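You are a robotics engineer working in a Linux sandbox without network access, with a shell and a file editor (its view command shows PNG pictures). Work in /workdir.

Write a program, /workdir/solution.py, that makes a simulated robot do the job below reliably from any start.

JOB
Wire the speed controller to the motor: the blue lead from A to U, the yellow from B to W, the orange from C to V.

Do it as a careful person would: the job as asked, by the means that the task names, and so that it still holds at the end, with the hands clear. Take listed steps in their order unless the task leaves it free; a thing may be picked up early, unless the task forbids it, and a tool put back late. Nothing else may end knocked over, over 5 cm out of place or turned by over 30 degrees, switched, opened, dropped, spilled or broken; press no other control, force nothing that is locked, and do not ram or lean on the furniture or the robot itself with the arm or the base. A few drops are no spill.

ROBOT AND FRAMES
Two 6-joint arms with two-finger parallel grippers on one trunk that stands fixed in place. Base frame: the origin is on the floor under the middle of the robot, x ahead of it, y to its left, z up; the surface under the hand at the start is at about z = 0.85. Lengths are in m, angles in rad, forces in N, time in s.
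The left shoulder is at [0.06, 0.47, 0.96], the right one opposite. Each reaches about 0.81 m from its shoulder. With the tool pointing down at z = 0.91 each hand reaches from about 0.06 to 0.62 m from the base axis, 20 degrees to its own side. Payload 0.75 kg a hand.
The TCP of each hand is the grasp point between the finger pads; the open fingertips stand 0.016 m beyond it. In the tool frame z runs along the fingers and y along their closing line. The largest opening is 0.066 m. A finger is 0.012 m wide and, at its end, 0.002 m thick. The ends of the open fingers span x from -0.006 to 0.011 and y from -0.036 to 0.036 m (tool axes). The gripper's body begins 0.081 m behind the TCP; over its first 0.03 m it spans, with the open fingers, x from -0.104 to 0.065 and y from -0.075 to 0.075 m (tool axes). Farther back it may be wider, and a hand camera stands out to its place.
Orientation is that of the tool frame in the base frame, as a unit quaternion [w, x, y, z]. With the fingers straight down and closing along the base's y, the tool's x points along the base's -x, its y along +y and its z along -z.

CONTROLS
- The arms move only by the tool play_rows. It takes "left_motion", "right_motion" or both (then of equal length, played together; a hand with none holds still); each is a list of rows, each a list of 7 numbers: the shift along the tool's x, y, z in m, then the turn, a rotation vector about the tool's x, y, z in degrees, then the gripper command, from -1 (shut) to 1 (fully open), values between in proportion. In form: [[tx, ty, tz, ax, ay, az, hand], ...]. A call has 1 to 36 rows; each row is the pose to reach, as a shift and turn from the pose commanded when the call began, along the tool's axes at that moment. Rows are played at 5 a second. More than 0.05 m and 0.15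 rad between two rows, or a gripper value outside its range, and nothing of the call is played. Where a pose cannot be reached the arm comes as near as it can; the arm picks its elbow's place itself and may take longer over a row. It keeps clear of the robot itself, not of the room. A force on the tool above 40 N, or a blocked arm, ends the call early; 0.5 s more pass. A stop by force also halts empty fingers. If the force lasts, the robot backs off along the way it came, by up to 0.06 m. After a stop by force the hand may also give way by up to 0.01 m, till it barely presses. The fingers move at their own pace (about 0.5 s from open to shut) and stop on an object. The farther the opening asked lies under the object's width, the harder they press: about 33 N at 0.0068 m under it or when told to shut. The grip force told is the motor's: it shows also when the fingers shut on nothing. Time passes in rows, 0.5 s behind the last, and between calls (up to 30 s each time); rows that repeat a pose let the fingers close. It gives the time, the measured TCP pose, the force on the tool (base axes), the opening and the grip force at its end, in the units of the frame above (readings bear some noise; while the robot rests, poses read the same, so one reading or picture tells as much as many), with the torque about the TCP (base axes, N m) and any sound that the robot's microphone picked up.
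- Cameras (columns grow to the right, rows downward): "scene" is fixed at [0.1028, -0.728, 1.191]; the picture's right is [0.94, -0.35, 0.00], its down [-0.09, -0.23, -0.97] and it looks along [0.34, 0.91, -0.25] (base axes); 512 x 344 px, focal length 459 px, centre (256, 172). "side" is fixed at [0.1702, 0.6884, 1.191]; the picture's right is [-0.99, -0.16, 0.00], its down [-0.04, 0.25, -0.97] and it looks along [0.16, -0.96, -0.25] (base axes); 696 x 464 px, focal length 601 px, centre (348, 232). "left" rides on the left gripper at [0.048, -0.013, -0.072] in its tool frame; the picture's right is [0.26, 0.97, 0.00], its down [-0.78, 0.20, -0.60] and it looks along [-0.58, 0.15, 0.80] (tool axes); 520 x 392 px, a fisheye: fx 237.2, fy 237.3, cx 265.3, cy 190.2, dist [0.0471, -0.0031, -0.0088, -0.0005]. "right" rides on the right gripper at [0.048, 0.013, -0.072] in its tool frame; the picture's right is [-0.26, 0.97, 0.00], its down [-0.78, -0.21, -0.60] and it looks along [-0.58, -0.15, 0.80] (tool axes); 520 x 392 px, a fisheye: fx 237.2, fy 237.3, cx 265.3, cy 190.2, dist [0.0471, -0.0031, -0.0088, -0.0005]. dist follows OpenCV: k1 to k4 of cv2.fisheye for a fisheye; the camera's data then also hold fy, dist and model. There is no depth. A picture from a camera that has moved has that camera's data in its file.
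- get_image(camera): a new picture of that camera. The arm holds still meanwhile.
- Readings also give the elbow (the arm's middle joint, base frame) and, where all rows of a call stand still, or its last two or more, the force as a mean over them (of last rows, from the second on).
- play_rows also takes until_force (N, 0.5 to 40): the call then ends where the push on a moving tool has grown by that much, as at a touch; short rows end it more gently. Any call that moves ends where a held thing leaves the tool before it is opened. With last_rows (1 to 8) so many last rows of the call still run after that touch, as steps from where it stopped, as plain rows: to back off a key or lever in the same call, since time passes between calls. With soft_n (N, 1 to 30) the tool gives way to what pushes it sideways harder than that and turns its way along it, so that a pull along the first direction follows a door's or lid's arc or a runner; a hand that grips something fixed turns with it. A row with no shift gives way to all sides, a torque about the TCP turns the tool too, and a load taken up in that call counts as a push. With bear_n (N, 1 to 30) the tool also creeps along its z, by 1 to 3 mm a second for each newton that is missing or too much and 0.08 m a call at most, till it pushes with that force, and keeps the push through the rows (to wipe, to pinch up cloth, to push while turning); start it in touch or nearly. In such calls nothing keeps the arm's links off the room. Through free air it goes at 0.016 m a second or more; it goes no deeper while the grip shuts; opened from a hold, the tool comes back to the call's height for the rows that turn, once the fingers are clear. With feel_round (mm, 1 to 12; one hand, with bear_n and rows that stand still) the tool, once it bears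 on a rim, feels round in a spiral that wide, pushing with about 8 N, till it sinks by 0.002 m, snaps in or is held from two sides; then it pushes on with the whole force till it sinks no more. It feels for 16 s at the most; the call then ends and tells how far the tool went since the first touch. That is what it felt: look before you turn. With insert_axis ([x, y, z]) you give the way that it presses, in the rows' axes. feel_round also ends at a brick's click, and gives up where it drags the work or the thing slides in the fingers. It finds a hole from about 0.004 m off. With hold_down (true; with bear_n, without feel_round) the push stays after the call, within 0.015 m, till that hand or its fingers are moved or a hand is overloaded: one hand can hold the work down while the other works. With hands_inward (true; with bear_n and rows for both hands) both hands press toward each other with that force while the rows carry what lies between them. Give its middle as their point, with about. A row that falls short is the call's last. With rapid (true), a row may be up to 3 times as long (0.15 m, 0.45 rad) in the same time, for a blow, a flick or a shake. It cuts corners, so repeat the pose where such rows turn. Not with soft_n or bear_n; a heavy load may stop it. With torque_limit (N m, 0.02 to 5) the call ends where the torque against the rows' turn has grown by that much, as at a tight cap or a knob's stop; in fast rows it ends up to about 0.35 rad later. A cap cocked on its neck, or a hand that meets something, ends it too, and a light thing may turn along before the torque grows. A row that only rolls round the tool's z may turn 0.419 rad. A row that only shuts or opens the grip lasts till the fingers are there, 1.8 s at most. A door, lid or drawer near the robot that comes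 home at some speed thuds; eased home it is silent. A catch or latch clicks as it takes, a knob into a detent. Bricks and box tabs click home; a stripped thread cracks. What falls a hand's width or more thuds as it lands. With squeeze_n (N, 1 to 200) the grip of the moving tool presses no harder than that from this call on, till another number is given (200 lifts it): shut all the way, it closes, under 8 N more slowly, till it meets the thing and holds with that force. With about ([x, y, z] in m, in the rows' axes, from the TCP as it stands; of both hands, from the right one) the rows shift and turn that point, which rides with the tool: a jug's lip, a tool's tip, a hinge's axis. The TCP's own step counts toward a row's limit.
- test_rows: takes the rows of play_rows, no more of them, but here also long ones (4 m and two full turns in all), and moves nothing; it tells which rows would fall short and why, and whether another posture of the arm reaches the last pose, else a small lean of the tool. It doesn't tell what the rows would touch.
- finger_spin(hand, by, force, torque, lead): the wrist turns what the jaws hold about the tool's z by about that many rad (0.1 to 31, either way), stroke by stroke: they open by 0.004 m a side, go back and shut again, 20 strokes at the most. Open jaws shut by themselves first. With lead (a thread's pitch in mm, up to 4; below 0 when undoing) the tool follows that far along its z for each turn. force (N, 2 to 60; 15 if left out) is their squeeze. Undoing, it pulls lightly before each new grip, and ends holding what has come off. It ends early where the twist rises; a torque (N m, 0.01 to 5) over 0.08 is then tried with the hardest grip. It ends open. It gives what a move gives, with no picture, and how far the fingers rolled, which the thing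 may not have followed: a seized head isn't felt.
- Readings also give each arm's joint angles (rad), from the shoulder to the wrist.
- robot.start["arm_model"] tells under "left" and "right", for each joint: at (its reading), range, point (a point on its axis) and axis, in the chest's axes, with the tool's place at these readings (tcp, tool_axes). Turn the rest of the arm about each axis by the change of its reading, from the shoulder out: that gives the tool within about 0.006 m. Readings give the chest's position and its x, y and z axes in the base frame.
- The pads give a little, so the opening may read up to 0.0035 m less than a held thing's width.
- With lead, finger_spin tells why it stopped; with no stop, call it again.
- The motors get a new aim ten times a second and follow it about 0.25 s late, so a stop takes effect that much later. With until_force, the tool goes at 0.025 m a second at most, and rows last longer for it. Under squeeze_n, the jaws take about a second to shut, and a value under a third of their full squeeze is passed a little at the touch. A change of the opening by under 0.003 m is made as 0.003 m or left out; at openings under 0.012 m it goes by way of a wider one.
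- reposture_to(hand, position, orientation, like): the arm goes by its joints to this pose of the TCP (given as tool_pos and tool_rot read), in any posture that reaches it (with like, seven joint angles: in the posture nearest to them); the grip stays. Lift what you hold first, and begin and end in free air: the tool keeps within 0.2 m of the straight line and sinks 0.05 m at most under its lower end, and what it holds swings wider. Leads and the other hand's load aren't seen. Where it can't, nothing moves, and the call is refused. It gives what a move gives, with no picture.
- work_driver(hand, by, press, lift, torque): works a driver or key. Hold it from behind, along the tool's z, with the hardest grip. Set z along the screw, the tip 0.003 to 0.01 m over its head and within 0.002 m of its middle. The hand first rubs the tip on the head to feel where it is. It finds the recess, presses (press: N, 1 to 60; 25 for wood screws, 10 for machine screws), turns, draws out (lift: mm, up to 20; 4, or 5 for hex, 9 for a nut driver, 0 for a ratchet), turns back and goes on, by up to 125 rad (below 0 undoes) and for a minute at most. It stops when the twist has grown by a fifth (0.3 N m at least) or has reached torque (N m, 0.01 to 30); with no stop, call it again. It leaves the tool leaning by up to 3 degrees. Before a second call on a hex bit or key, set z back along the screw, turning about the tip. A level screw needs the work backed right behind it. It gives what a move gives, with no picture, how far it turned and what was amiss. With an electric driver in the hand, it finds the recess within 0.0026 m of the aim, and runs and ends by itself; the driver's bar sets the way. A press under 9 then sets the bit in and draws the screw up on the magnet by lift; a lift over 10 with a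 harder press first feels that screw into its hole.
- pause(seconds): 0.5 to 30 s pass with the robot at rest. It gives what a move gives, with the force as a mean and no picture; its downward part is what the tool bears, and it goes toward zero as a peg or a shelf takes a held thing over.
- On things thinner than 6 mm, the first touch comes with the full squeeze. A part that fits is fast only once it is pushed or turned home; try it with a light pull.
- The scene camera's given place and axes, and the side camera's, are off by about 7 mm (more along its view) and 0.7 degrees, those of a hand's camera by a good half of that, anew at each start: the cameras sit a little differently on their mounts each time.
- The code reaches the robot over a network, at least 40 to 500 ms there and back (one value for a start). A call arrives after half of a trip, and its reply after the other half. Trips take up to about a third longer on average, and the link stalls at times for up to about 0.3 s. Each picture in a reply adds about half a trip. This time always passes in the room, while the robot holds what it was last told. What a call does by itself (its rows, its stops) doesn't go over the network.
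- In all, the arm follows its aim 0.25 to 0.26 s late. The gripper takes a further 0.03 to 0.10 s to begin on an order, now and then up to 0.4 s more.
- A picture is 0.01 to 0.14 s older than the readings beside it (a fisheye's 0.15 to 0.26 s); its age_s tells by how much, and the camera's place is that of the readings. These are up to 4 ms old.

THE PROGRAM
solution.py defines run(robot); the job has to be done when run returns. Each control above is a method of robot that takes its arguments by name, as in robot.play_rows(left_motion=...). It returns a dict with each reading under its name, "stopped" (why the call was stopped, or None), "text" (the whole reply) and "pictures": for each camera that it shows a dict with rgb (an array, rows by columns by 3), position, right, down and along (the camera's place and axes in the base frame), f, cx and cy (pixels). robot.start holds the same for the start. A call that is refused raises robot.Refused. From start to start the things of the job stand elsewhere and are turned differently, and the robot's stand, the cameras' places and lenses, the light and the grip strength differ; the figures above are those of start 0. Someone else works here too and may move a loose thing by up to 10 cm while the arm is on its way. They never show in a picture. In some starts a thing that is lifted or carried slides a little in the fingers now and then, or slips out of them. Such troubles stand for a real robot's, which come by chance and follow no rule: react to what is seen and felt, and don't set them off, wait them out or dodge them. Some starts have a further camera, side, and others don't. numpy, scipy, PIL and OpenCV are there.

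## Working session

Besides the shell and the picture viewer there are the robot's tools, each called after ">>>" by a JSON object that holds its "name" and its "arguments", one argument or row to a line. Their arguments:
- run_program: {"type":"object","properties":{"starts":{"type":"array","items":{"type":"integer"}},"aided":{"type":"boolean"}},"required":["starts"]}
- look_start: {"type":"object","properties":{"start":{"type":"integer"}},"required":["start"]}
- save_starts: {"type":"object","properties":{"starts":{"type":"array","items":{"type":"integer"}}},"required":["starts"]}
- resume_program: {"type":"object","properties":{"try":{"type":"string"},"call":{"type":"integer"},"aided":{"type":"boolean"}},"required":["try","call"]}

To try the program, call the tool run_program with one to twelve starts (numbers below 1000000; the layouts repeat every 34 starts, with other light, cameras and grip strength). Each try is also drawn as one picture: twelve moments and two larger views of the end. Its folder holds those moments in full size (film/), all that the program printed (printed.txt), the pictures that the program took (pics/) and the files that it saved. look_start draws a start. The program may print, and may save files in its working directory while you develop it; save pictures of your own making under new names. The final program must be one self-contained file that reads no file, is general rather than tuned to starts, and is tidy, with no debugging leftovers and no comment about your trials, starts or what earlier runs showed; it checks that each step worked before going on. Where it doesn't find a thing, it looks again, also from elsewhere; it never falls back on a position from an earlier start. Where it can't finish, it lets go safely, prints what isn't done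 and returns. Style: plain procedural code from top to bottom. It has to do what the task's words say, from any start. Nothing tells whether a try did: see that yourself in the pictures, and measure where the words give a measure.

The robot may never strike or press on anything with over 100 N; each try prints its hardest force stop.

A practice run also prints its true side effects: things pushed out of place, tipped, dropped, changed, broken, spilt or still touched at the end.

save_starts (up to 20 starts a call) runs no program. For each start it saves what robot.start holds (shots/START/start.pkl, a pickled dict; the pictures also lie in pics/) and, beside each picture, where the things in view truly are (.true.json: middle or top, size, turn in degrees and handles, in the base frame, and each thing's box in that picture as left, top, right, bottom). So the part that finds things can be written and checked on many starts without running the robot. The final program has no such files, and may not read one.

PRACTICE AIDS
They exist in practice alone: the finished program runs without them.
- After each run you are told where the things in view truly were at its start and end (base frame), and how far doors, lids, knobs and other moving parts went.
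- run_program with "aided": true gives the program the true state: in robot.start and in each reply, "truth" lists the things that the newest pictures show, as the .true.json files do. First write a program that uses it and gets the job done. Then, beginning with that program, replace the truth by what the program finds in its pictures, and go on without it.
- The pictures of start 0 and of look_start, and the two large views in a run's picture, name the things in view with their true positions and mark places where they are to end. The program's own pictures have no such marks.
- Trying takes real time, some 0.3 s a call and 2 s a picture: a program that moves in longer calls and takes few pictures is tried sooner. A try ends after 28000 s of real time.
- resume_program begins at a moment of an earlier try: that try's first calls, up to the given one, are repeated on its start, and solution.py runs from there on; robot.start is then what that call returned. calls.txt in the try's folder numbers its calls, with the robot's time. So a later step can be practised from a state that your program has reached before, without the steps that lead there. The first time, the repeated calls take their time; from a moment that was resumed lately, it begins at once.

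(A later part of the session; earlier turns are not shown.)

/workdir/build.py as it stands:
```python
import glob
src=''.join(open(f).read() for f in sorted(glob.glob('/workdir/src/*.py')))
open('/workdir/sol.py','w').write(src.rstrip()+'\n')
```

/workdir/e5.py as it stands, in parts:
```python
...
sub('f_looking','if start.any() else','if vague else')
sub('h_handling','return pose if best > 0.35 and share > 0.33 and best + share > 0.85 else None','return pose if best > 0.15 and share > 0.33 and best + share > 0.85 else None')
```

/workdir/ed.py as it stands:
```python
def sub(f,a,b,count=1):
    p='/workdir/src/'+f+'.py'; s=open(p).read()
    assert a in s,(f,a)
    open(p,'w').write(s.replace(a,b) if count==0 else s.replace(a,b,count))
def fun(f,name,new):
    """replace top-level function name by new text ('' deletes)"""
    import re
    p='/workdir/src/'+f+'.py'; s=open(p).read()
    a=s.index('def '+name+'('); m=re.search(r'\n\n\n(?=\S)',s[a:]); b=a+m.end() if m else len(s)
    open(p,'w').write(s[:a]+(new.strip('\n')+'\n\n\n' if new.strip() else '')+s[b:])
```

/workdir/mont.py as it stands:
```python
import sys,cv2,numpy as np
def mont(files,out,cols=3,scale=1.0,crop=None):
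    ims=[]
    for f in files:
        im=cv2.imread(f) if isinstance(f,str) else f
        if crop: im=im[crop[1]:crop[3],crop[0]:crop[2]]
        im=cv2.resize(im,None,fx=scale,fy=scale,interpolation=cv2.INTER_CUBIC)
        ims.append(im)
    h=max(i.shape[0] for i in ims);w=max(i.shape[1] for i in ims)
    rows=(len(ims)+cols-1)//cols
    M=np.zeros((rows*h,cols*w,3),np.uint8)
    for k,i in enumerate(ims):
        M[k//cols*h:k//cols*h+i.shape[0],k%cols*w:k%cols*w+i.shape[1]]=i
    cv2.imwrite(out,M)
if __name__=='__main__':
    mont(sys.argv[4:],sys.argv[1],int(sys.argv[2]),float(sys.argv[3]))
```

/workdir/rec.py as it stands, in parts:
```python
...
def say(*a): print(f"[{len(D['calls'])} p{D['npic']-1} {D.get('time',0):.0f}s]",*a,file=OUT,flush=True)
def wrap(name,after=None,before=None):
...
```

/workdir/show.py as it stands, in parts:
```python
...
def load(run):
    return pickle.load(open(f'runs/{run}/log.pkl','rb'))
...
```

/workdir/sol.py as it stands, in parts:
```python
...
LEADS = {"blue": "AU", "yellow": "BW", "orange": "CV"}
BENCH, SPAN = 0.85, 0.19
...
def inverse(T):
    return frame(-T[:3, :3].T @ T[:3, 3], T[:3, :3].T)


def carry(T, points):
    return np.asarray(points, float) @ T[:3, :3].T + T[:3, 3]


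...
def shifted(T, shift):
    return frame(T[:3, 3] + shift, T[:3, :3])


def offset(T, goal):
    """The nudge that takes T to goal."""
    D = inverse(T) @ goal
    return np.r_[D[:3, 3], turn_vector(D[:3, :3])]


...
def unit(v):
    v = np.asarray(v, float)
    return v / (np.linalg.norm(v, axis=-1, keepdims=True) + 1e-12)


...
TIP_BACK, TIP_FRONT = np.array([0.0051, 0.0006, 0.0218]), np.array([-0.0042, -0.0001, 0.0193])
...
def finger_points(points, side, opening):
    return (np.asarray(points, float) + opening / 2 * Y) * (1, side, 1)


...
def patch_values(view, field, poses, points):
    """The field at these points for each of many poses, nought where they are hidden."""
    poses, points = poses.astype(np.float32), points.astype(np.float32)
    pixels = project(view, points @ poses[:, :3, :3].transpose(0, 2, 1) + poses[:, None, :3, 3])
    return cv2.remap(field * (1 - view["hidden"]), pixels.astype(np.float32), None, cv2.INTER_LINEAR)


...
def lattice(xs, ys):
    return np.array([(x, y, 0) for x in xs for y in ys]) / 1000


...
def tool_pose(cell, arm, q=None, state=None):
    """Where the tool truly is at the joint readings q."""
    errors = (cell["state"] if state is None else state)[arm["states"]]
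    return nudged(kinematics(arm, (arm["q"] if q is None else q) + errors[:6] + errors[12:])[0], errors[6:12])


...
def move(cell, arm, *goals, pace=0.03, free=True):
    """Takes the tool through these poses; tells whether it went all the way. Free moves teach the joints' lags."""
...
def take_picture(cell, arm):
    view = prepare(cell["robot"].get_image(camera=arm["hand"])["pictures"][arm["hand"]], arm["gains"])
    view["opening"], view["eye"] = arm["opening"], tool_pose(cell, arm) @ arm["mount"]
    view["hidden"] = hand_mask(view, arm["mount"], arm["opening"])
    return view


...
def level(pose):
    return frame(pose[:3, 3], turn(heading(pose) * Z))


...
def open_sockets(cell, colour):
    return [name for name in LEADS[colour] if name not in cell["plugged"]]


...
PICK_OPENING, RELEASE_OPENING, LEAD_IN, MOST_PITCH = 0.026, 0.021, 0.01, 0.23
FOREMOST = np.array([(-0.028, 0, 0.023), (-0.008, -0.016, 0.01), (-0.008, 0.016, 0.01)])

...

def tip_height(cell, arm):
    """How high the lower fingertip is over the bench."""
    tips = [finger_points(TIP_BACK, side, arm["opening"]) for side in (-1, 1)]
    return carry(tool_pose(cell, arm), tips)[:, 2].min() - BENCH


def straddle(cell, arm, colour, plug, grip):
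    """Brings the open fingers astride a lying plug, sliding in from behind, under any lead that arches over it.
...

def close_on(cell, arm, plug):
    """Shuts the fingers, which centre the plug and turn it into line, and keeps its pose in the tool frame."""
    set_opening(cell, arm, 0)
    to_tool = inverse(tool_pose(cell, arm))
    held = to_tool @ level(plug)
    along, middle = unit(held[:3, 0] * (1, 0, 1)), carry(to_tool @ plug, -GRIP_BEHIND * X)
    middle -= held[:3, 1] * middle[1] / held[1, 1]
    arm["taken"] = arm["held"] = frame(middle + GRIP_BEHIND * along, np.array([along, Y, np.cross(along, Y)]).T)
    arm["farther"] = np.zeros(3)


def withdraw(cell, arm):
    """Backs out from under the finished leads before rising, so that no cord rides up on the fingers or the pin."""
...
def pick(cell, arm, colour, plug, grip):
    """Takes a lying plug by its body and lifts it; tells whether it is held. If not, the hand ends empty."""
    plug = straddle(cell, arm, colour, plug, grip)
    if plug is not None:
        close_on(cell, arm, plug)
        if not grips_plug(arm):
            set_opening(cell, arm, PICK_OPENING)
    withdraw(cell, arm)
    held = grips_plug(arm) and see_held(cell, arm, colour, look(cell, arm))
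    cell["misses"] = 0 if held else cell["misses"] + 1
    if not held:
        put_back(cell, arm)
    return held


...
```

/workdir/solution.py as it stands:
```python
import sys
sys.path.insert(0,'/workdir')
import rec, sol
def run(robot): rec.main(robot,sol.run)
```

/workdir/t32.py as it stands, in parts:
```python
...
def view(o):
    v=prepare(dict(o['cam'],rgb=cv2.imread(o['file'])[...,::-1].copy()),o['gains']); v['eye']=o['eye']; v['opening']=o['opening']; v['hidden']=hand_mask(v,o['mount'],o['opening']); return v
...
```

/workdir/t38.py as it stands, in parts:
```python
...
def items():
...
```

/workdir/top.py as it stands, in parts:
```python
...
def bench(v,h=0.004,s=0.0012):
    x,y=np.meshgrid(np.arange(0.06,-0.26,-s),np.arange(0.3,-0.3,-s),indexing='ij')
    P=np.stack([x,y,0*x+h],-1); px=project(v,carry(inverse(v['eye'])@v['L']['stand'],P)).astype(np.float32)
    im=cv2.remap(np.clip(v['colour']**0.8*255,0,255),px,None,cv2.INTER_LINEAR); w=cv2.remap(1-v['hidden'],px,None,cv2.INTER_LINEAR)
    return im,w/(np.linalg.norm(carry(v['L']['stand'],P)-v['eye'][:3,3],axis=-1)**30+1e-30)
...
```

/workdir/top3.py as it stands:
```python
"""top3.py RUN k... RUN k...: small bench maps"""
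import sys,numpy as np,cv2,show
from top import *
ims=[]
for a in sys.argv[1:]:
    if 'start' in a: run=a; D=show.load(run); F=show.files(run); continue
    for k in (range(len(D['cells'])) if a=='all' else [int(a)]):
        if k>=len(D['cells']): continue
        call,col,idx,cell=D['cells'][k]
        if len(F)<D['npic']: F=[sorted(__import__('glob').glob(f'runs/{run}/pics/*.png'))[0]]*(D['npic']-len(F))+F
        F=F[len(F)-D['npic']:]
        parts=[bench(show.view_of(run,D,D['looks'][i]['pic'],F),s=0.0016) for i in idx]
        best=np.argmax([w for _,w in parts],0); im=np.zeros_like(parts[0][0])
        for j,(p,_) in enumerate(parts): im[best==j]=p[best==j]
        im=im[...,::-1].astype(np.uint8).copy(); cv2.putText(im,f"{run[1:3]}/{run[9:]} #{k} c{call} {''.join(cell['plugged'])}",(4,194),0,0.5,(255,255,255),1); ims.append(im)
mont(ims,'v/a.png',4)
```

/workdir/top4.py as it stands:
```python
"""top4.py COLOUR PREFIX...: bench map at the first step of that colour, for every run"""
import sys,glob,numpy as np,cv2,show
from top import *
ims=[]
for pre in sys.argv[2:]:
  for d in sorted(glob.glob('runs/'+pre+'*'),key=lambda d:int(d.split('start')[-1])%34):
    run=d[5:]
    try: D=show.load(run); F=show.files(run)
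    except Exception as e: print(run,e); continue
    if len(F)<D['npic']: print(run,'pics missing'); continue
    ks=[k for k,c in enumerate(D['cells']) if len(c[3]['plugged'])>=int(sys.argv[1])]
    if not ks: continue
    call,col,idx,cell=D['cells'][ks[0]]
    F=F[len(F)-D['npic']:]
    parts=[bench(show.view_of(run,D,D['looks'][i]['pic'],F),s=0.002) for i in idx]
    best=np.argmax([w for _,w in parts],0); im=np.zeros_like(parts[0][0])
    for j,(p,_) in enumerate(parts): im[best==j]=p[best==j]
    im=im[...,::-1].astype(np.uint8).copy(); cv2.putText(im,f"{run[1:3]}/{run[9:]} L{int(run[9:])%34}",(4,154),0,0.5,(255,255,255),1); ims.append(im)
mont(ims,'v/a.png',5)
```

View /workdir/v/a.png

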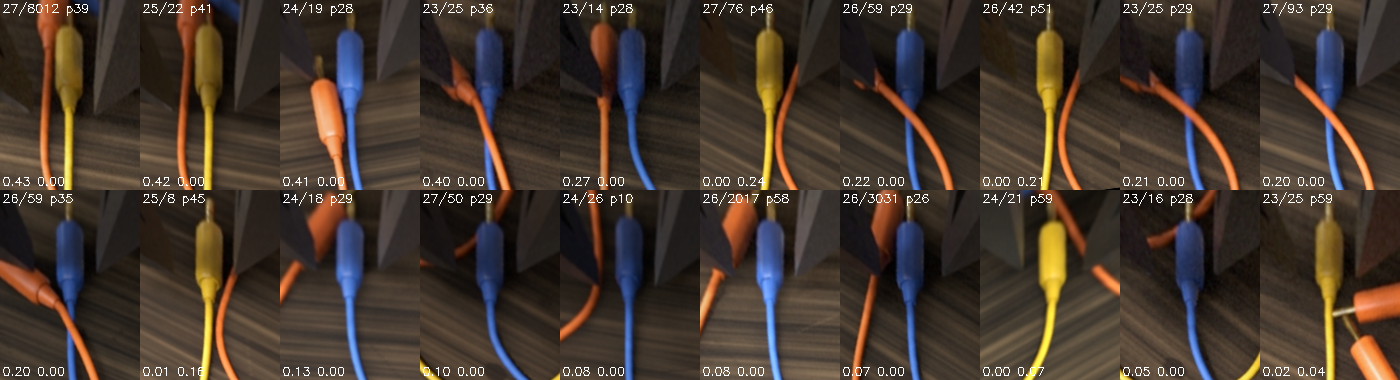

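```bash
cd /workdir && cat > t71.py <<'EOF'
import pickle,numpy as np,cv2,sol
from mont import mont
O=pickle.load(open('/tmp/nb.pkl','rb'))
gx,gy=np.meshgrid(np.arange(0.025,-0.07,-0.0005),np.arange(0.035,-0.035,-0.0005),indexing='ij')
R=[];Own=[]
for i,o in enumerate(O):
    if o['k']<3 or (i+1<len(O) and O[i+1]['k']>o['k']): continue
    f=o[o['col']].astype(np.float32)*(1-o['hidden']); m=[f[(gx>-0.028)&(gx<0)&(s*gy>0.009)&(s*gy<0.016)].mean() for s in (1,-1)]; Own.append((max(m),m,o))
    loose=[c for c,n in sol.LEADS.items() if c!=o['col'] and not all(a in o['plugged'] for a in n)]
    if not loose: continue
    f=np.maximum.reduce([o[c].astype(np.float32) for c in loose])*(1-o['hidden'])
    m=[f[(gx>-0.028)&(gx<0)&(s*gy>0.005)&(s*gy<0.014)].mean() for s in (1,-1)]
    R.append((max(m),m,o))
ims=[]
for Q,n in ((R,20),(Own,10)):
  Q.sort(key=lambda r:-r[0]); print(len(Q),np.round([r[0] for r in Q[:30]],2))
  for a,m,o in Q[:n]:
    im=o['im'][...,::-1].copy(); cv2.putText(im,f"{o['run'][1:3]}/{o['run'][9:]} p{o['pic']}",(2,12),0,0.4,(255,255,255),1); cv2.putText(im,"%.2f %.2f"%tuple(m),(2,185),0,0.4,(255,255,255),1); ims.append(im)
mont(ims,'v/a.png',10)
EOF
python3 t71.py; cat > t72.py <<'EOF'
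import sys,glob,numpy as np,show,sol
from sol import *
H=[]
for pre in sys.argv[1:]:
  for d in sorted(glob.glob('runs/'+pre+'*')):
    D=show.load(d[5:]); k=0
    for L in D['looks']:
        k=k+1 if L['by']=='straddle' else 0
        if k in (2,3):
            tool=L['eye']@inverse(L['mount']); h=[carry(tool,finger_points(TIP_BACK,s,L['opening']))[2]-BENCH for s in (-1,1)]
            fz=D['calls'][L['call']-2][2][L['hand']+'_force'][2]
            H.append((k,min(h)*1000,max(h)*1000,fz))
H=np.array(H)
for k in (2,3): print(k,np.round(np.percentile(H[H[:,0]==k][:,1:],[2,10,25,50,75,90,98],axis=0).T,1))
EOF
python3 t72.py 025 026 027
```

```text
272 [0.31 0.27 0.26 0.25 0.23 0.22 0.2  0.17 0.17 0.12 0.09 0.05 0.03 0.03
 0.03 0.03 0.03 0.02 0.02 0.02 0.02 0.02 0.02 0.02 0.02 0.02 0.02 0.02
 0.02 0.01]
412 [0.3  0.3  0.24 0.14 0.14 0.05 0.04 0.04 0.03 0.02 0.02 0.02 0.01 0.
 0.   0.   0.   0.   0.   0.   0.   0.   0.   0.   0.   0.   0.   0.
 0.   0.  ]
2 [[ 2.7 12.2 14.6 16.5 19.  21.2 23.6]
 [ 7.6 12.9 15.  16.9 19.4 21.4 23.7]
 [-0.6  0.7  1.3  1.7  2.1  2.4  2.9]]
3 [[-2.9 -1.2 -0.3  0.5  1.4  2.2  4.7]
 [-2.6 -1.  -0.1  0.8  1.9  4.9  9.7]
 [ 1.9  6.2  8.6 11.3 14.  16.5 19.2]]
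```

View /workdir/v/a.png

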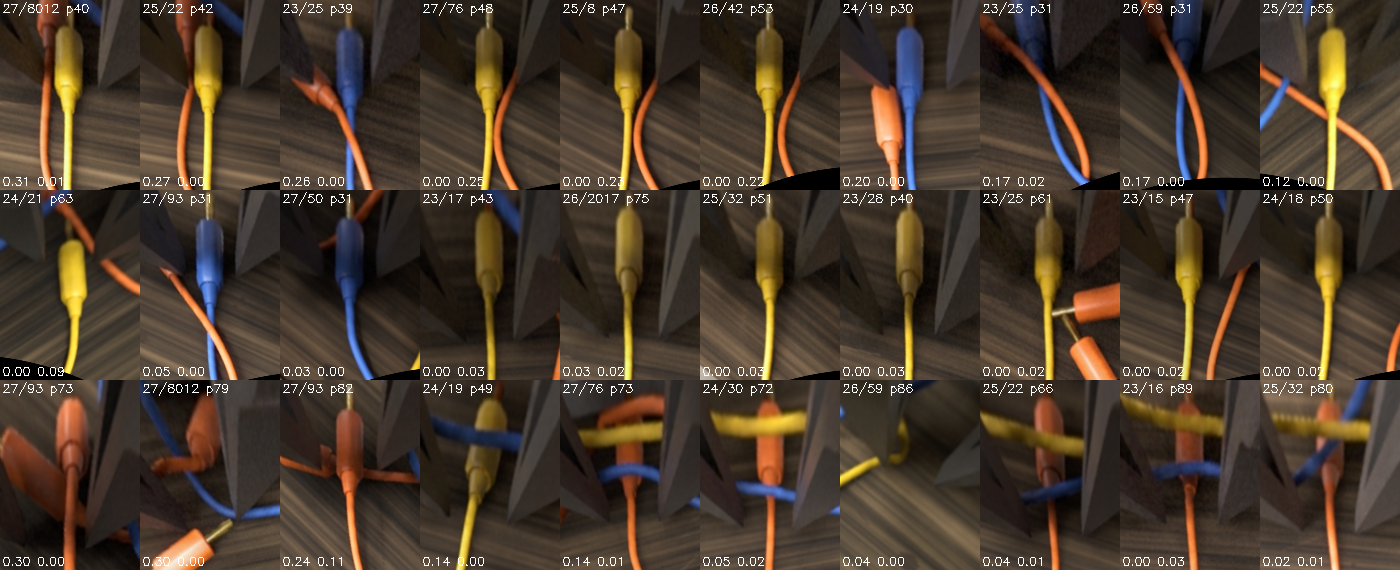

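```bash
cd /workdir && grep -n "def new_cell" -A14 src/*.py | cut -c1-160; grep -n "tip_height" src/*.py rec.py | cut -c1-170; cat > /tmp/e.py <<'EOF'
from ed import *
fun('h_handling','tip_height','''def tip_height(cell, arm, sides=(-1, 1)):
    """How high the lower one of these fingertips is over the bench."""
    tips = [finger_points(TIP_BACK, side, arm["opening"]) for side in sides]
    return carry(tool_pose(cell, arm), tips)[:, 2].min() - BENCH
''')
sub('h_handling','''def close_on(cell, arm, plug):''','''def crowded_side(cell, view, colour, plug):
    """The side of a plug (1 left, -1 right) on which the fingers would take another loose lead with it, or 0."""
    others = [view[other] for other in LEADS if other != colour and open_sockets(cell, other)]
    field, pose = np.maximum.reduce([0 * view["hidden"], *others]), inverse(view["eye"]) @ level(plug)
    left, right = (patch_values(view, field, pose[None], ALONGSIDE * (1, side, 1)).mean() for side in (1, -1))
    return int(np.sign(left - right)) if abs(left - right) > 0.13 else 0


def part(cell, arm, side):
    """Pushes the plug between the open fingers away from the cord on this side, which passes under the fingertip."""
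    goal = tool_pose(cell, arm)
    away = -side * unit(goal[:3, 1] * (1, 1, 0))
    for distance in (0, 0, 0.013, 0.015):
        goal = shifted(goal, distance * away + (OVER_CORD - tip_height(cell, arm, [side])) * Z)
        move(cell, arm, goal, pace=0.008, free=False)
    move(cell, arm, shifted(goal, -0.005 * away), pace=0.008, free=False)


def close_on(cell, arm, plug):''')
sub('h_handling','''    plug = straddle(cell, arm, colour, plug, grip)
    if plug is not None:
        close_on''','''    plug = straddle(cell, arm, colour, plug, grip)
    side = plug is not None and cell["partings"] < 2 and crowded_side(cell, take_picture(cell, arm), colour, plug)
    cell["partings"] = cell["partings"] + 1 if side else 0
    if side:
        part(cell, arm, side)
        withdraw(cell, arm)
        return False
    if plug is not None:
        close_on''')
sub('h_handling','''FOREMOST = ''','''ALONGSIDE, OVER_CORD = lattice(range(-28, 1, 2), range(5, 15)) - 0.003 * Z, 0.0072
FOREMOST = ''')
EOF
PYTHONPATH=. python3 /tmp/e.py; cat resume.py
```

```text
src/f_looking.py:142:def new_cell(robot):
src/f_looking.py-143-    arms = [new_arm(robot.start, "left", 3), new_arm(robot.start, "right", 21)]
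src/f_looking.py-144-    covariance = np.zeros((39, 39))
src/f_looking.py-145-    covariance[3:21, 3:21], covariance[21:, 21:] = ARM_ERRORS, ARM_ERRORS
src/f_looking.py-146-    return {"robot": robot, "arms": arms, "state": np.zeros(39), "covariance": covariance, "plugged": {},
src/f_looking.py-147-            "checked": set(), "heard": "", "misses": 0}
src/f_looking.py-148-
src/f_looking.py-149-
src/h_handling.py:34:def tip_height(cell, arm):
src/h_handling.py:67:            plug = shifted(seen, ray / ray[2] * (BENCH + tip_height(cell, arm) + RADIUS - middle[2]))
src/h_handling.py:93:    if tip_height(cell, arm) < HOVER / 2:
"""resume.py RUN CALL: writes solution.py that goes on from the survey logged at that call"""
import sys
run,call=sys.argv[1],int(sys.argv[2])
open('/workdir/solution.py','w').write(f'''import sys,pickle
sys.path.insert(0,'/workdir')
import rec, sol
def go(robot):
    cell=[c for c in pickle.load(open('/workdir/runs/{run}/log.pkl','rb'))['cells'] if c[0]=={call}][0][3]
    cell['robot']=robot; cell.setdefault('checked',set()); {sys.argv[3] if len(sys.argv)>3 else 'pass'}
    rec.LIMIT=robot.start['time']+{sys.argv[4] if len(sys.argv)>4 else 400}
    rec.D['start']['pictures']=pickle.load(open('/workdir/runs/{run}/log.pkl','rb'))['start']['pictures']
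    sol.wire(cell)
def run(robot): rec.main(robot,go)
''')
```

```bash
cd /workdir && cat > /tmp/e.py <<'EOF'
from ed import *
sub('f_looking','"heard": "", "misses": 0}','"heard": "", "misses": 0, "partings": 0}')
EOF
PYTHONPATH=. python3 /tmp/e.py && python3 build.py && cat >> rec.py <<'EOF'
def on_part(r,c,a,side):
    N=D['notes'][-5:]; say('      PARTED',side,*['%.1f/%.1f/F%d'%(1000*(sol.carry(n['tool'],sol.finger_points(sol.TIP_BACK,side,0.026))[2]-sol.BENCH),1000*sol.offset(N[0]['tool'],n['tool'])[1],D['calls'][n['call']-1][2][a['hand']+'_force'][2]) for n in N])
wrap('part',on_part)
EOF
sed -i "s/cell.setdefault('checked',set());/cell.setdefault('checked',set()); cell.setdefault('partings',0);/" resume.py; cp dev_solution.py solution.py; python3 -c "import sol"; cat solution.py; python3 -c "
print([(n,n%34) for n in (110,144,56,90,124,127,49,84)])"
```

```text
import sys
sys.path.insert(0,'/workdir')
import rec, sol
def run(robot): rec.main(robot,sol.run)
[(110, 8), (144, 8), (56, 22), (90, 22), (124, 22), (127, 25), (49, 15), (84, 16)]
```

>>> {"name": "run_program", "arguments": {
  "starts": [110,144,56,90,124,127,49,84],
  "aided": true
}}

```text
start 110: the program ran to its end; ended at 841 s after 387 calls; force stops 0; side effects: none; picture: runs/028_start110/film.png
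truly, at the start (base frame, m): yellow lead middle [0.389, 0.275, 0.853]; yellow plug middle [0.475, 0.31, 0.856], turned -99.0 degrees; yellow plug middle [0.459, 0.216, 0.856], turned -99.0 degrees; orange lead middle [0.307, 0.118, 0.853]; orange plug middle [0.38, 0.174, 0.856], turned -84.0 degrees; orange plug middle [0.39, 0.078, 0.856], turned -84.0 degrees; blue lead middle [0.299, -0.091, 0.853]; blue plug middle [0.389, -0.071, 0.856], turned -109.0 degrees; blue plug middle [0.358, -0.162, 0.856], turned -109.0 degrees; motor test stand middle [0.477, 0.008, 0.883], turned -91.0 degrees; cover screw middle [0.538, 0.387, 0.854], turned 3.0 degrees; cover screw middle [0.549, 0.388, 0.854], turned 3.0 degrees; cover screw middle [0.561, 0.388, 0.854], turned 3.0 degrees; receiver switch middle [0.563, -0.046, 0.873], slid to 0.0 (shut 0.0, open 0.01); cover screw middle [0.573, 0.389, 0.854], turned 3.0 degrees; spares tray middle [0.59, 0.415, 0.857], turned -87.0 degrees
truly, at the end (base frame, m): yellow lead middle [0.382, -0.008, 0.876]; yellow plug middle [0.436, 0.094, 0.882], turned -90.0 degrees; yellow plug middle [0.434, -0.113, 0.882], turned -92.0 degrees; orange lead middle [0.36, -0.008, 0.876]; orange plug middle [0.435, 0.059, 0.882], turned -91.0 degrees; orange plug middle [0.434, -0.077, 0.882], turned -91.0 degrees; blue lead middle [0.37, 0.045, 0.87]; blue plug middle [0.438, 0.131, 0.882], turned -91.0 degrees; blue plug middle [0.435, -0.041, 0.882], turned -91.0 degrees; cover screw middle [0.538, 0.387, 0.854], turned 3.0 degrees; cover screw middle [0.549, 0.388, 0.854], turned 3.0 degrees; cover screw middle [0.561, 0.388, 0.854], turned 3.0 degrees; cover screw middle [0.573, 0.389, 0.854], turned 3.0 degrees; spares tray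 middle [0.59, 0.415, 0.857], turned -87.0 degrees; new battery lead middle [0.598, 0.432, 0.854]; new charge port middle [0.637, 0.387, 0.86], turned -87.0 degrees
truly, parts that move: receiver switch slides from 0 (shut) to 10 (open) mm: 0 at the start, 0 to 0 on the way, 0 at the end; servo arm turns from -50 (shut) to 50 (open) degrees: -0 at the start, -0 to -0 on the way, -0 at the end; tester button slides from 0 (shut) to 3 (open) mm: -0 at the start, -0 to -0 on the way, -0 at the end
All three leads are plugged in.

start 144: the program ran to its end; ended at 705 s after 375 calls; force stops 0; side effects: none; picture: runs/028_start144/film.png
truly, at the start (base frame, m): yellow lead middle [0.389, 0.275, 0.853]; yellow plug middle [0.475, 0.31, 0.856], turned -99.0 degrees; yellow plug middle [0.459, 0.216, 0.856], turned -99.0 degrees; orange lead middle [0.307, 0.118, 0.853]; orange plug middle [0.38, 0.174, 0.856], turned -84.0 degrees; orange plug middle [0.39, 0.078, 0.856], turned -84.0 degrees; blue lead middle [0.299, -0.091, 0.853]; blue plug middle [0.389, -0.071, 0.856], turned -109.0 degrees; blue plug middle [0.358, -0.162, 0.856], turned -109.0 degrees; motor test stand middle [0.477, 0.008, 0.883], turned -91.0 degrees; cover screw middle [0.538, 0.387, 0.854], turned 3.0 degrees; cover screw middle [0.549, 0.388, 0.854], turned 3.0 degrees; cover screw middle [0.561, 0.388, 0.854], turned 3.0 degrees; cover screw middle [0.573, 0.389, 0.854], turned 3.0 degrees; receiver switch middle [0.563, -0.046, 0.873], slid to 0.0 (shut 0.0, open 0.01); spares tray middle [0.59, 0.415, 0.857], turned -87.0 degrees
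truly, at the end (base frame, m): yellow lead middle [0.382, -0.008, 0.876]; yellow plug middle [0.436, 0.094, 0.882], turned -90.0 degrees; yellow plug middle [0.433, -0.113, 0.882], turned -92.0 degrees; orange lead middle [0.36, -0.008, 0.878]; orange plug middle [0.436, 0.059, 0.882], turned -91.0 degrees; orange plug middle [0.433, -0.077, 0.882], turned -91.0 degrees; blue lead middle [0.37, 0.045, 0.87]; blue plug middle [0.437, 0.131, 0.882], turned -91.0 degrees; blue plug middle [0.435, -0.041, 0.882], turned -91.0 degrees; cover screw middle [0.538, 0.387, 0.854], turned 3.0 degrees; cover screw middle [0.549, 0.388, 0.854], turned 3.0 degrees; cover screw middle [0.561, 0.388, 0.854], turned 3.0 degrees; cover screw middle [0.573, 0.389, 0.854], turned 3.0 degrees; spares tray middle [0.59, 0.415, 0.857], turned -87.0 degrees; new battery lead middle [0.598, 0.432, 0.854]; new charge port middle [0.637, 0.387, 0.86], turned -87.0 degrees
truly, parts that move: receiver switch slides from 0 (shut) to 10 (open) mm: 0 at the start, 0 to 0 on the way, 0 at the end; servo arm turns from -50 (shut) to 50 (open) degrees: -0 at the start, -0 to -0 on the way, -0 at the end; tester button slides from 0 (shut) to 3 (open) mm: -0 at the start, -0 to -0 on the way, -0 at the end
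All three leads are plugged in.

start 56: the program ran to its end; ended at 722 s after 363 calls; force stops 0; side effects: none; picture: runs/028_start56/film.png
truly, at the start (base frame, m): yellow lead middle [0.233, 0.089, 0.854]; yellow plug middle [0.312, 0.135, 0.856], turned -90.0 degrees; yellow plug middle [0.313, 0.043, 0.856], turned -91.0 degrees; orange lead middle [0.26, 0.116, 0.853]; orange plug middle [0.335, 0.17, 0.856], turned -85.0 degrees; orange plug middle [0.343, 0.074, 0.856], turned -86.0 degrees; blue lead middle [0.243, -0.106, 0.853]; blue plug middle [0.32, -0.055, 0.856], turned -88.0 degrees; blue plug middle [0.324, -0.151, 0.856], turned -88.0 degrees; motor test stand middle [0.438, 0.074, 0.883], turned -89.0 degrees; receiver switch middle [0.513, -0.046, 0.873], slid to 0.0 (shut 0.0, open 0.01); servo test board middle [0.545, -0.09, 0.872], turned -84.0 degrees; servo arm middle [0.577, -0.132, 0.899], turned to -0.0 degrees (shut -50.0, open 50.0); spares tray middle [0.54, 0.415, 0.857], turned -87.0 degrees; new charge port middle [0.587, 0.387, 0.86], turned -87.0 degrees; tester button middle [0.667, 0.013, 0.89], slid to -0.0 (shut 0.0, open 0.003)
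truly, at the end (base frame, m): yellow lead middle [0.343, 0.054, 0.877]; yellow plug middle [0.392, 0.159, 0.882], turned -88.0 degrees; yellow plug middle [0.399, -0.049, 0.882], turned -89.0 degrees; orange lead middle [0.322, 0.053, 0.879]; orange plug middle [0.395, 0.123, 0.882], turned -88.0 degrees; orange plug middle [0.398, -0.013, 0.882], turned -88.0 degrees; blue lead middle [0.332, 0.106, 0.868]; blue plug middle [0.393, 0.195, 0.882], turned -88.0 degrees; blue plug middle [0.397, 0.023, 0.882], turned -89.0 degrees; spares tray middle [0.54, 0.415, 0.857], turned -87.0 degrees; motor test stand middle [0.438, 0.074, 0.883], turned -88.0 degrees; servo arm middle [0.577, -0.132, 0.899], turned to -0.0 degrees (shut -50.0, open 50.0); servo test board middle [0.545, -0.09, 0.872], turned -84.0 degrees; receiver switch middle [0.513, -0.046, 0.873], slid to 0.0 (shut 0.0, open 0.01)
truly, parts that move: receiver switch slides from 0 (shut) to 10 (open) mm: 0 at the start, 0 to 0 on the way, 0 at the end; servo arm turns from -50 (shut) to 50 (open) degrees: -0 at the start, -0 to -0 on the way, -0 at the end; tester button slides from 0 (shut) to 3 (open) mm: -0 at the start, -0 to -0 on the way, -0 at the end
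All three leads are plugged in.

start 90: the program ran to its end; ended at 621 s after 334 calls; force stops 0; side effects: none; picture: runs/028_start90/film.png
truly, at the start (base frame, m): yellow lead middle [0.233, 0.089, 0.854]; yellow plug middle [0.312, 0.135, 0.856], turned -90.0 degrees; yellow plug middle [0.313, 0.043, 0.856], turned -91.0 degrees; orange lead middle [0.26, 0.116, 0.853]; orange plug middle [0.335, 0.17, 0.856], turned -85.0 degrees; orange plug middle [0.343, 0.074, 0.856], turned -86.0 degrees; blue lead middle [0.243, -0.106, 0.853]; blue plug middle [0.32, -0.055, 0.856], turned -88.0 degrees; blue plug middle [0.324, -0.151, 0.856], turned -88.0 degrees; motor test stand middle [0.438, 0.074, 0.883], turned -89.0 degrees; receiver switch middle [0.513, -0.046, 0.873], slid to 0.0 (shut 0.0, open 0.01); servo test board middle [0.545, -0.09, 0.872], turned -84.0 degrees; servo arm middle [0.577, -0.132, 0.899], turned to -0.0 degrees (shut -50.0, open 50.0); spares tray middle [0.54, 0.415, 0.857], turned -87.0 degrees; new charge port middle [0.587, 0.387, 0.86], turned -87.0 degrees; new battery lead middle [0.548, 0.432, 0.854]
truly, at the end (base frame, m): yellow lead middle [0.343, 0.054, 0.877]; yellow plug middle [0.394, 0.159, 0.882], turned -88.0 degrees; yellow plug middle [0.398, -0.049, 0.882], turned -89.0 degrees; orange lead middle [0.322, 0.053, 0.877]; orange plug middle [0.394, 0.123, 0.882], turned -88.0 degrees; orange plug middle [0.398, -0.013, 0.882], turned -88.0 degrees; blue lead middle [0.331, 0.106, 0.87]; blue plug middle [0.393, 0.195, 0.882], turned -88.0 degrees; blue plug middle [0.397, 0.023, 0.882], turned -89.0 degrees; spares tray middle [0.54, 0.415, 0.857], turned -87.0 degrees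; motor test stand middle [0.438, 0.074, 0.883], turned -88.0 degrees; new battery lead middle [0.548, 0.432, 0.854]; new charge port middle [0.587, 0.387, 0.86], turned -87.0 degrees; new battery plug middle [0.576, 0.448, 0.856], turned -90.0 degrees; servo arm middle [0.577, -0.132, 0.899], turned to -0.0 degrees (shut -50.0, open 50.0); servo test board middle [0.545, -0.09, 0.872], turned -84.0 degrees
truly, parts that move: receiver switch slides from 0 (shut) to 10 (open) mm: 0 at the start, 0 to 0 on the way, 0 at the end; servo arm turns from -50 (shut) to 50 (open) degrees: -0 at the start, -0 to -0 on the way, -0 at the end; tester button slides from 0 (shut) to 3 (open) mm: -0 at the start, -0 to -0 on the way, -0 at the end
All three leads are plugged in.

start 124: the program ran to its end; ended at 729 s after 367 calls; force stops 0; side effects: none; picture: runs/028_start124/film.png
truly, at the start (base frame, m): yellow lead middle [0.233, 0.089, 0.854]; yellow plug middle [0.312, 0.135, 0.856], turned -90.0 degrees; yellow plug middle [0.313, 0.043, 0.856], turned -91.0 degrees; orange lead middle [0.26, 0.116, 0.853]; orange plug middle [0.335, 0.17, 0.856], turned -85.0 degrees; orange plug middle [0.343, 0.074, 0.856], turned -86.0 degrees; blue lead middle [0.243, -0.106, 0.853]; blue plug middle [0.32, -0.055, 0.856], turned -88.0 degrees; blue plug middle [0.324, -0.151, 0.856], turned -88.0 degrees; motor test stand middle [0.438, 0.074, 0.883], turned -88.0 degrees; receiver switch middle [0.513, -0.046, 0.873], slid to 0.0 (shut 0.0, open 0.01); servo test board middle [0.545, -0.09, 0.872], turned -84.0 degrees; servo arm middle [0.577, -0.132, 0.899], turned to -0.0 degrees (shut -50.0, open 50.0); spares tray middle [0.54, 0.415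, 0.857], turned -87.0 degrees; new charge port middle [0.587, 0.387, 0.86], turned -87.0 degrees; tester button middle [0.667, 0.013, 0.89], slid to -0.0 (shut 0.0, open 0.003)
truly, at the end (base frame, m): yellow lead middle [0.344, 0.054, 0.877]; yellow plug middle [0.394, 0.159, 0.882], turned -88.0 degrees; yellow plug middle [0.399, -0.049, 0.882], turned -89.0 degrees; orange lead middle [0.322, 0.053, 0.877]; orange plug middle [0.395, 0.123, 0.882], turned -88.0 degrees; orange plug middle [0.398, -0.013, 0.882], turned -89.0 degrees; blue lead middle [0.33, 0.105, 0.87]; blue plug middle [0.393, 0.195, 0.882], turned -88.0 degrees; blue plug middle [0.397, 0.023, 0.882], turned -89.0 degrees; cover screw middle [0.511, 0.388, 0.854], turned 3.0 degrees; spares tray middle [0.54, 0.415, 0.857], turned -87.0 degrees; motor test stand middle [0.438, 0.074, 0.883], turned -88.0 degrees; servo arm middle [0.577, -0.132, 0.899], turned to -0.0 degrees (shut -50.0, open 50.0); servo test board middle [0.545, -0.09, 0.872], turned -84.0 degrees; receiver switch middle [0.513, -0.046, 0.873], slid to 0.0 (shut 0.0, open 0.01); solder dispenser middle [0.703, 0.436, 0.858], turned 96.0 degrees
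truly, parts that move: receiver switch slides from 0 (shut) to 10 (open) mm: 0 at the start, 0 to 0 on the way, 0 at the end; servo arm turns from -50 (shut) to 50 (open) degrees: -0 at the start, -0 to -0 on the way, -0 at the end; tester button slides from 0 (shut) to 3 (open) mm: -0 at the start, -0 to -0 on the way, -0 at the end
All three leads are plugged in.

start 127: the program ran to its end; ended at 898 s after 439 calls; force stops 0; side effects: none; picture: runs/028_start127/film.png
truly, at the start (base frame, m): yellow lead middle [0.334, 0.207, 0.853]; yellow plug middle [0.392, 0.279, 0.856], turned -71.0 degrees; yellow plug middle [0.424, 0.189, 0.856], turned -70.0 degrees; orange lead middle [0.348, 0.04, 0.853]; orange plug middle [0.407, 0.11, 0.856], turned -72.0 degrees; orange plug middle [0.437, 0.02, 0.856], turned -70.0 degrees; blue lead middle [0.346, -0.033, 0.854]; blue plug middle [0.439, -0.037, 0.856], turned -124.0 degrees; blue plug middle [0.385, -0.117, 0.856], turned -124.0 degrees; motor test stand middle [0.535, 0.048, 0.883], turned -89.0 degrees; receiver switch middle [0.613, 0.004, 0.873], slid to 0.0 (shut 0.0, open 0.01); servo test board middle [0.645, -0.04, 0.872], turned -84.0 degrees; servo arm middle [0.677, -0.082, 0.899], turned to -0.0 degrees (shut -50.0, open 50.0)
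truly, at the end (base frame, m): yellow lead middle [0.428, 0.042, 0.874]; yellow plug middle [0.483, 0.136, 0.882], turned -95.0 degrees; yellow plug middle [0.467, -0.071, 0.882], turned -95.0 degrees; orange lead middle [0.424, 0.042, 0.866]; orange plug middle [0.47, -0.035, 0.882], turned -95.0 degrees; orange plug middle [0.481, 0.1, 0.882], turned -94.0 degrees; blue lead middle [0.426, 0.086, 0.867]; blue plug middle [0.486, 0.172, 0.882], turned -95.0 degrees; blue plug middle [0.473, 0.001, 0.882], turned -95.0 degrees; motor test stand middle [0.519, 0.047, 0.883], turned -95.0 degrees; spares tray middle [0.64, 0.465, 0.857], turned -87.0 degrees; new charge port middle [0.687, 0.437, 0.86], turned -87.0 degrees
truly, parts that move: receiver switch slides from 0 (shut) to 10 (open) mm: 0 at the start, 0 to 0 on the way, 0 at the end; servo arm turns from -50 (shut) to 50 (open) degrees: -0 at the start, -0 to -0 on the way, -0 at the end; tester button slides from 0 (shut) to 3 (open) mm: -0 at the start, -0 to -0 on the way, -0 at the end
All three leads are plugged in.

start 49: the program ran to its end; ended at 754 s after 426 calls; force stops 0; side effects: none; picture: runs/028_start49/film.png
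truly, at the start (base frame, m): yellow lead middle [0.289, 0.19, 0.854]; yellow plug middle [0.364, 0.244, 0.856], turned -84.0 degrees; yellow plug middle [0.372, 0.148, 0.856], turned -87.0 degrees; orange lead middle [0.313, 0.163, 0.853]; orange plug middle [0.39, 0.214, 0.856], turned -89.0 degrees; orange plug middle [0.393, 0.118, 0.856], turned -89.0 degrees; blue lead middle [0.3, -0.009, 0.853]; blue plug middle [0.386, 0.025, 0.856], turned -100.0 degrees; blue plug middle [0.37, -0.069, 0.856], turned -99.0 degrees; motor test stand middle [0.484, 0.13, 0.883], turned -90.0 degrees; receiver switch middle [0.563, 0.054, 0.873], slid to 0.0 (shut 0.0, open 0.01); servo test board middle [0.595, 0.01, 0.872], turned -84.0 degrees; servo arm middle [0.627, -0.032, 0.899], turned to -0.0 degrees (shut -50.0, open 50.0)
truly, at the end (base frame, m): yellow lead middle [0.396, 0.117, 0.877]; yellow plug middle [0.455, 0.216, 0.882], turned -93.0 degrees; yellow plug middle [0.441, 0.01, 0.882], turned -94.0 degrees; orange lead middle [0.374, 0.121, 0.875]; orange plug middle [0.453, 0.181, 0.882], turned -94.0 degrees; orange plug middle [0.443, 0.045, 0.882], turned -93.0 degrees; blue lead middle [0.386, 0.172, 0.87]; blue plug middle [0.457, 0.253, 0.882], turned -93.0 degrees; blue plug middle [0.446, 0.081, 0.882], turned -94.0 degrees; motor test stand middle [0.491, 0.128, 0.883], turned -94.0 degrees; cover screw middle [0.55, 0.488, 0.854], turned 3.0 degrees; cover screw middle [0.561, 0.488, 0.854], turned 3.0 degrees; cover screw middle [0.573, 0.489, 0.854], turned 3.0 degrees; spares tray middle [0.59, 0.515, 0.857], turned -87.0 degrees; new battery lead middle [0.598, 0.532, 0.854]; new charge port middle [0.637, 0.487, 0.86], turned -87.0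 degrees
truly, parts that move: receiver switch slides from 0 (shut) to 10 (open) mm: 0 at the start, 0 to 0 on the way, 0 at the end; servo arm turns from -50 (shut) to 50 (open) degrees: -0 at the start, -0 to -0 on the way, -0 at the end; tester button slides from 0 (shut) to 3 (open) mm: -0 at the start, -0 to -0 on the way, -0 at the end
All three leads are plugged in.

start 84: the program ran to its end; ended at 827 s after 381 calls; force stops 0; side effects: none; picture: runs/028_start84/film.png
truly, at the start (base frame, m): yellow lead middle [0.332, 0.097, 0.853]; yellow plug middle [0.388, 0.171, 0.856], turned -68.0 degrees; yellow plug middle [0.423, 0.081, 0.856], turned -69.0 degrees; orange lead middle [0.375, 0.168, 0.853]; orange plug middle [0.45, 0.222, 0.856], turned -86.0 degrees; orange plug middle [0.457, 0.126, 0.856], turned -86.0 degrees; blue lead middle [0.354, -0.064, 0.853]; blue plug middle [0.431, -0.013, 0.856], turned -88.0 degrees; blue plug middle [0.435, -0.109, 0.856], turned -88.0 degrees; motor test stand middle [0.534, 0.092, 0.883], turned -90.0 degrees; receiver switch middle [0.613, 0.004, 0.873], slid to 0.0 (shut 0.0, open 0.01); servo test board middle [0.645, -0.04, 0.872], turned -84.0 degrees; servo arm middle [0.677, -0.082, 0.899], turned to -0.0 degrees (shut -50.0, open 50.0)
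truly, at the end (base frame, m): yellow lead middle [0.437, 0.074, 0.879]; yellow plug middle [0.489, 0.177, 0.882], turned -89.0 degrees; yellow plug middle [0.489, -0.03, 0.882], turned -91.0 degrees; orange lead middle [0.414, 0.074, 0.88]; orange plug middle [0.49, 0.141, 0.882], turned -90.0 degrees; orange plug middle [0.489, 0.005, 0.882], turned -90.0 degrees; blue lead middle [0.43, 0.117, 0.869]; blue plug middle [0.49, 0.213, 0.882], turned -90.0 degrees; blue plug middle [0.489, 0.042, 0.882], turned -90.0 degrees; motor test stand middle [0.531, 0.091, 0.883], turned -90.0 degrees; spares tray middle [0.64, 0.465, 0.857], turned -87.0 degrees; new battery lead middle [0.648, 0.482, 0.854]; new charge port middle [0.687, 0.437, 0.86], turned -87.0 degrees
truly, parts that move: receiver switch slides from 0 (shut) to 10 (open) mm: 0 at the start, 0 to 0 on the way, 0 at the end; servo arm turns from -50 (shut) to 50 (open) degrees: -0 at the start, -0 to -0 on the way, -0 at the end; tester button slides from 0 (shut) to 3 (open) mm: -0 at the start, -0 to -0 on the way, -0 at the end
All three leads are plugged in.
```

```bash
cd /workdir; cp -r src src_v12; python3 br.py 028; python3 top4.py 4 028; cp v/a.png v/b.png; python3 top3.py 028_start127 all
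```

```text
028_start49 {gap U nan } |p8 l(-57,-107,-9) >(-96,52) {gap U nan } |p16 r(-106,-119,-37) U ~+2 +0 {gap U nan } |p29 l(-92,59,31) A ~-2 -3 {NOT SEATED} {gap A 2.8 close} |p42  {'A': np.float64(0.0027805290613917566)} {SHOVE A} +2 {gap U nan } |p48 l(-80,13,7) {slid 0.56>0.69 9mm} >(-106,-61) {gap U nan } |p56 l(-97,110,33) B ~-2 +2 {gap U nan } |p69 l(-104,-68,-53) >(-67,-92) {gap U nan } |p77 r(-72,-92,-35) W ~-2 +2 |p91 orange (-65,83,5 8d) (-56,-17,7 5d) EXTRA VIEWS 6 {DRAW OUT (-65,83,5 8d)} {refind failed 0.003 0.62} {shut on 0.002} {gap U nan } |p100 {DRAW OUT (-56,-16,7 5d)} {refind failed 0.003 0.65} {shut on 0.0014} {gap U nan } |p105 l(-113,76,11) C ~-2 +2 {gap U nan } |p118 l(-101,-45,-38) >(-124,-49) {gap U nan } |p126 r(-123,-58,-30) V ~~+2 +0 {gap U nan } |p140 END 754s real 1581 cpu 100
028_start56 |p8 l(-79,-127,-0) >(-107,33) |p16 r(-119,-137,-37) U ~-2 +1 |p29 l(-107,49,34) A ~-2 +2 |p41 l(-88,88,8) {PARTED 1 5.0/0.0/F-2 7.3/-0.2/F-3 9.6/-13.2/F0 6.6/-27.9/F0 5.0/-23.9/F-1} {PICK FAILED} |p47 l(-95,67,-4) B ~-2 +1 |p59 r(-82,-32,-28) {PARTED 1 9.9/0.0/F-1 8.8/0.1/F0 2.5/-12.4/F0 3.0/-29.2/F-1 8.9/-25.0/F0} {PICK FAILED} |p66 r(-92,-63,-48) W ~-2 +2 |p79 orange (-60,103,7 23d) (-33,-28,6 4d) EXTRA VIEWS 6 {DRAW OUT (-60,103,7 23d)} {shut on 0.0018} |p88 {DRAW OUT (-35,-23,5 13d)} {shut on 0.0028} |p93 l(-113,84,28) C ~-2 +2 |p106 r(-92,-52,-33) {slid 0.50>0.98 -8mm} V ~-2 +2 |p119 END 722s real 1545 cpu 92
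028_start84 |p8 l(-58,-107,3) >(-134,-1) |p15 r(-106,-144,-20) U ~-2 +1 |p28 l(-133,19,38) A ~-2 +1 |p40 yellow (-105,80,8 23d) (-71,-10,7 21d) EXTRA VIEWS 6 l(-105,80,23) B ~-2 +1 |p57 {DRAW OUT (-68,-17,6 -17d)} {shut on 0.002} |p62 l(-117,-13,-39) >(-126,-20) |p70 r(-129,-29,-32) W ~-2 +2 |p83 {DRAW OUT (-44,129,8 3d)} {shut on 0.0019} |p88 {DRAW OUT (-36,34,7 5d)} {shut on 0.0027} |p93 l(-79,126,2) C ~-2 +2 |p106 r(-75,-29,-17) {PICK FAILED} |p113 r(-83,-44,-28) V ~-2 +1 |p127 END 827s real 1665 cpu 92
028_start90 |p8 l(-79,-127,-0) >(-107,33) |p16 r(-119,-136,-36) U ~-2 +1 |p29 l(-108,47,34) A ~-2 +2 |p42 l(-90,69,3) B ~-2 +1 |p55 r(-82,-33,-30) W ~-2 +2 |p70 orange (-60,105,5 8d) (-51,1,7 4d) EXTRA VIEWS 6 {DRAW OUT (-60,105,5 8d)} {shut on 0.0017} |p79 {DRAW OUT (-52,4,7 5d)} {shut on 0.0015} |p84 l(-102,94,8) C ~-2 +1 |p97 r(-95,-38,-33) V {unreg l 0.00/30 s0} ~-2 +1 |p110 END 621s real 1395 cpu 84
028_start110 |p8 l(-44,-85,-18) >(-66,-7) |p16 r(-77,-177,-39) U ~-2 +2 |p29 l(-49,10,-5) A ~-2 +2 |p41 l(22,210,-4) >(-129,20) |p49 l(-115,177,27) {PARTED -1 9.2/0.0/F-2 5.1/0.6/F1 8.3/12.9/F0 7.3/28.0/F-2 7.3/23.5/F0} {PICK FAILED} |p55 l(-126,192,31) B ~~~-2 +1 |p72 r(-127,-2,-41) W ~-2 {NOT INSIDE} ~-2 +2 |p90 {DRAW OUT (-48,69,7 6d)} {shut on 0.0011} |p95 l(-114,54,-15) >(-126,10) |p103 l(-92,137,11) C {pitched 0.98 0.0106 pitch 0.12} {pitched 0.98 0.0106 pitch 0.13} {pitched 0.92 0.0106 pitch 0.14} ~-2 +1 |p116 r(-113,-38,-40) V ~-2 +1 |p129 END 840s real 1721 cpu 81
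028_start124 |p8 l(-79,-126,0) >(-105,33) |p15 r(-117,-138,-37) U ~-2 +1 |p28 l(-106,49,34) A ~-2 +2 {gap U 1.1 close} |p41 l(-88,88,8) {PARTED 1 7.8/0.0/F-2 6.2/0.1/F1 7.2/-13.0/F1 6.1/-28.4/F0 6.1/-24.4/F0} {PICK FAILED} |p47 l(-93,63,-3) B ~-2 +2 |p59 r(-83,-32,-28) W {not held 0.65 0.0105 pitch -0.25} >(-113,-33) {NOT SEATED} |p72 r(-116,-34,-26) W {unreg l 0.33/30 s0} ~-2 +1 |p85 {DRAW OUT (-56,92,6 3d)} {shut on 0.0014} |p90 {DRAW OUT (-52,3,6 10d)} {shut on 0.0031} |p95 l(-107,88,11) C ~-2 +1 |p107 r(-92,-37,-29) V ~-2 +2 |p120 END 729s real 1586 cpu 96
028_start127 |p8 l(-55,-90,-35) >(-106,4) |p16 r(-124,-146,-33) U ~-2 +2 |p29 l(-100,17,28) {refind failed 0.003 0.0} {refind failed 0.003 0.04} {shut on 0.0042} {PICK FAILED} |p36 l(-78,17,22) {refind failed 0.003 0.48} A ~-2 +1 |p48 l(-69,145,19) >(-128,20) |p56 l(-129,180,33) B {pitched 0.83 0.0108 pitch 0.13} {pitched 0.83 0.0108 pitch 0.14} ~-2 +2 |p69 r(-125,-11,-47) W ~-2 +2 |p84 {DRAW OUT (-61,95,8 61d)} {slid 0.62>0.92 0mm} {refind failed 0.003 0.25} {refind failed 0.003 0.25} {shut on 0.0025} {unreg l 0.87/126 s0} {STAND JUMP [ -19.5 -0.6 -107.4]} |p90 {DRAW OUT (-74,44,8 67d)} {slid 0.62>0.94 -5mm} {shut on 0.0032} |p95 orange (-50,21,7 59d) (-99,18,7 -173d) EXTRA VIEWS 6 {DRAW OUT (-50,21,7 59d)} {slid 0.33>0.54 -14mm} {shut on 0.0027} |p105 l(-103,15,164) {!! play_rows stopped in row 12 (left hand): the held thing left the tool; the commanded po} {move failed left (-111,9,96 -15d) withdraw} {PICK FAILED} |p111 l(-138,2,-171) C ~~~~-2 {pitched 0.67 0.0106 pitch -0.17} +1 |p129 r(-149,-24,-173) V ~~-2 +1 |p145 END 898s real 1939 cpu 123
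028_start144 |p8 l(-44,-85,-18) >(-65,-7) |p16 r(-77,-176,-39) U {STAND JUMP [ 5.2 -9.2 -13.2]} ~+2 +0 |p28 l(-49,10,-4) A ~-2 +1 |p41 yellow (33,302,7 -8d) (18,207,7 -8d) EXTRA VIEWS 6 l(18,207,-8) >(-125,20) |p53 l(-113,178,28) {PARTED -1 7.1/0.0/F-3 8.3/-1.0/F-2 8.1/11.0/F-1 7.7/26.1/F0 4.5/23.5/F0} {PICK FAILED} |p60 l(-125,193,32) B ~-2 +1 |p73 r(-126,1,-40) W ~-2 +1 |p87 {DRAW OUT (-48,69,7 6d)} {shut on 0.0014} |p92 l(-115,55,-19) >(-126,11) |p100 l(-89,138,14) C ~-2 +1 |p113 r(-116,-28,-41) V ~-2 +2 |p126 END 705s real 1435 cpu 87
```

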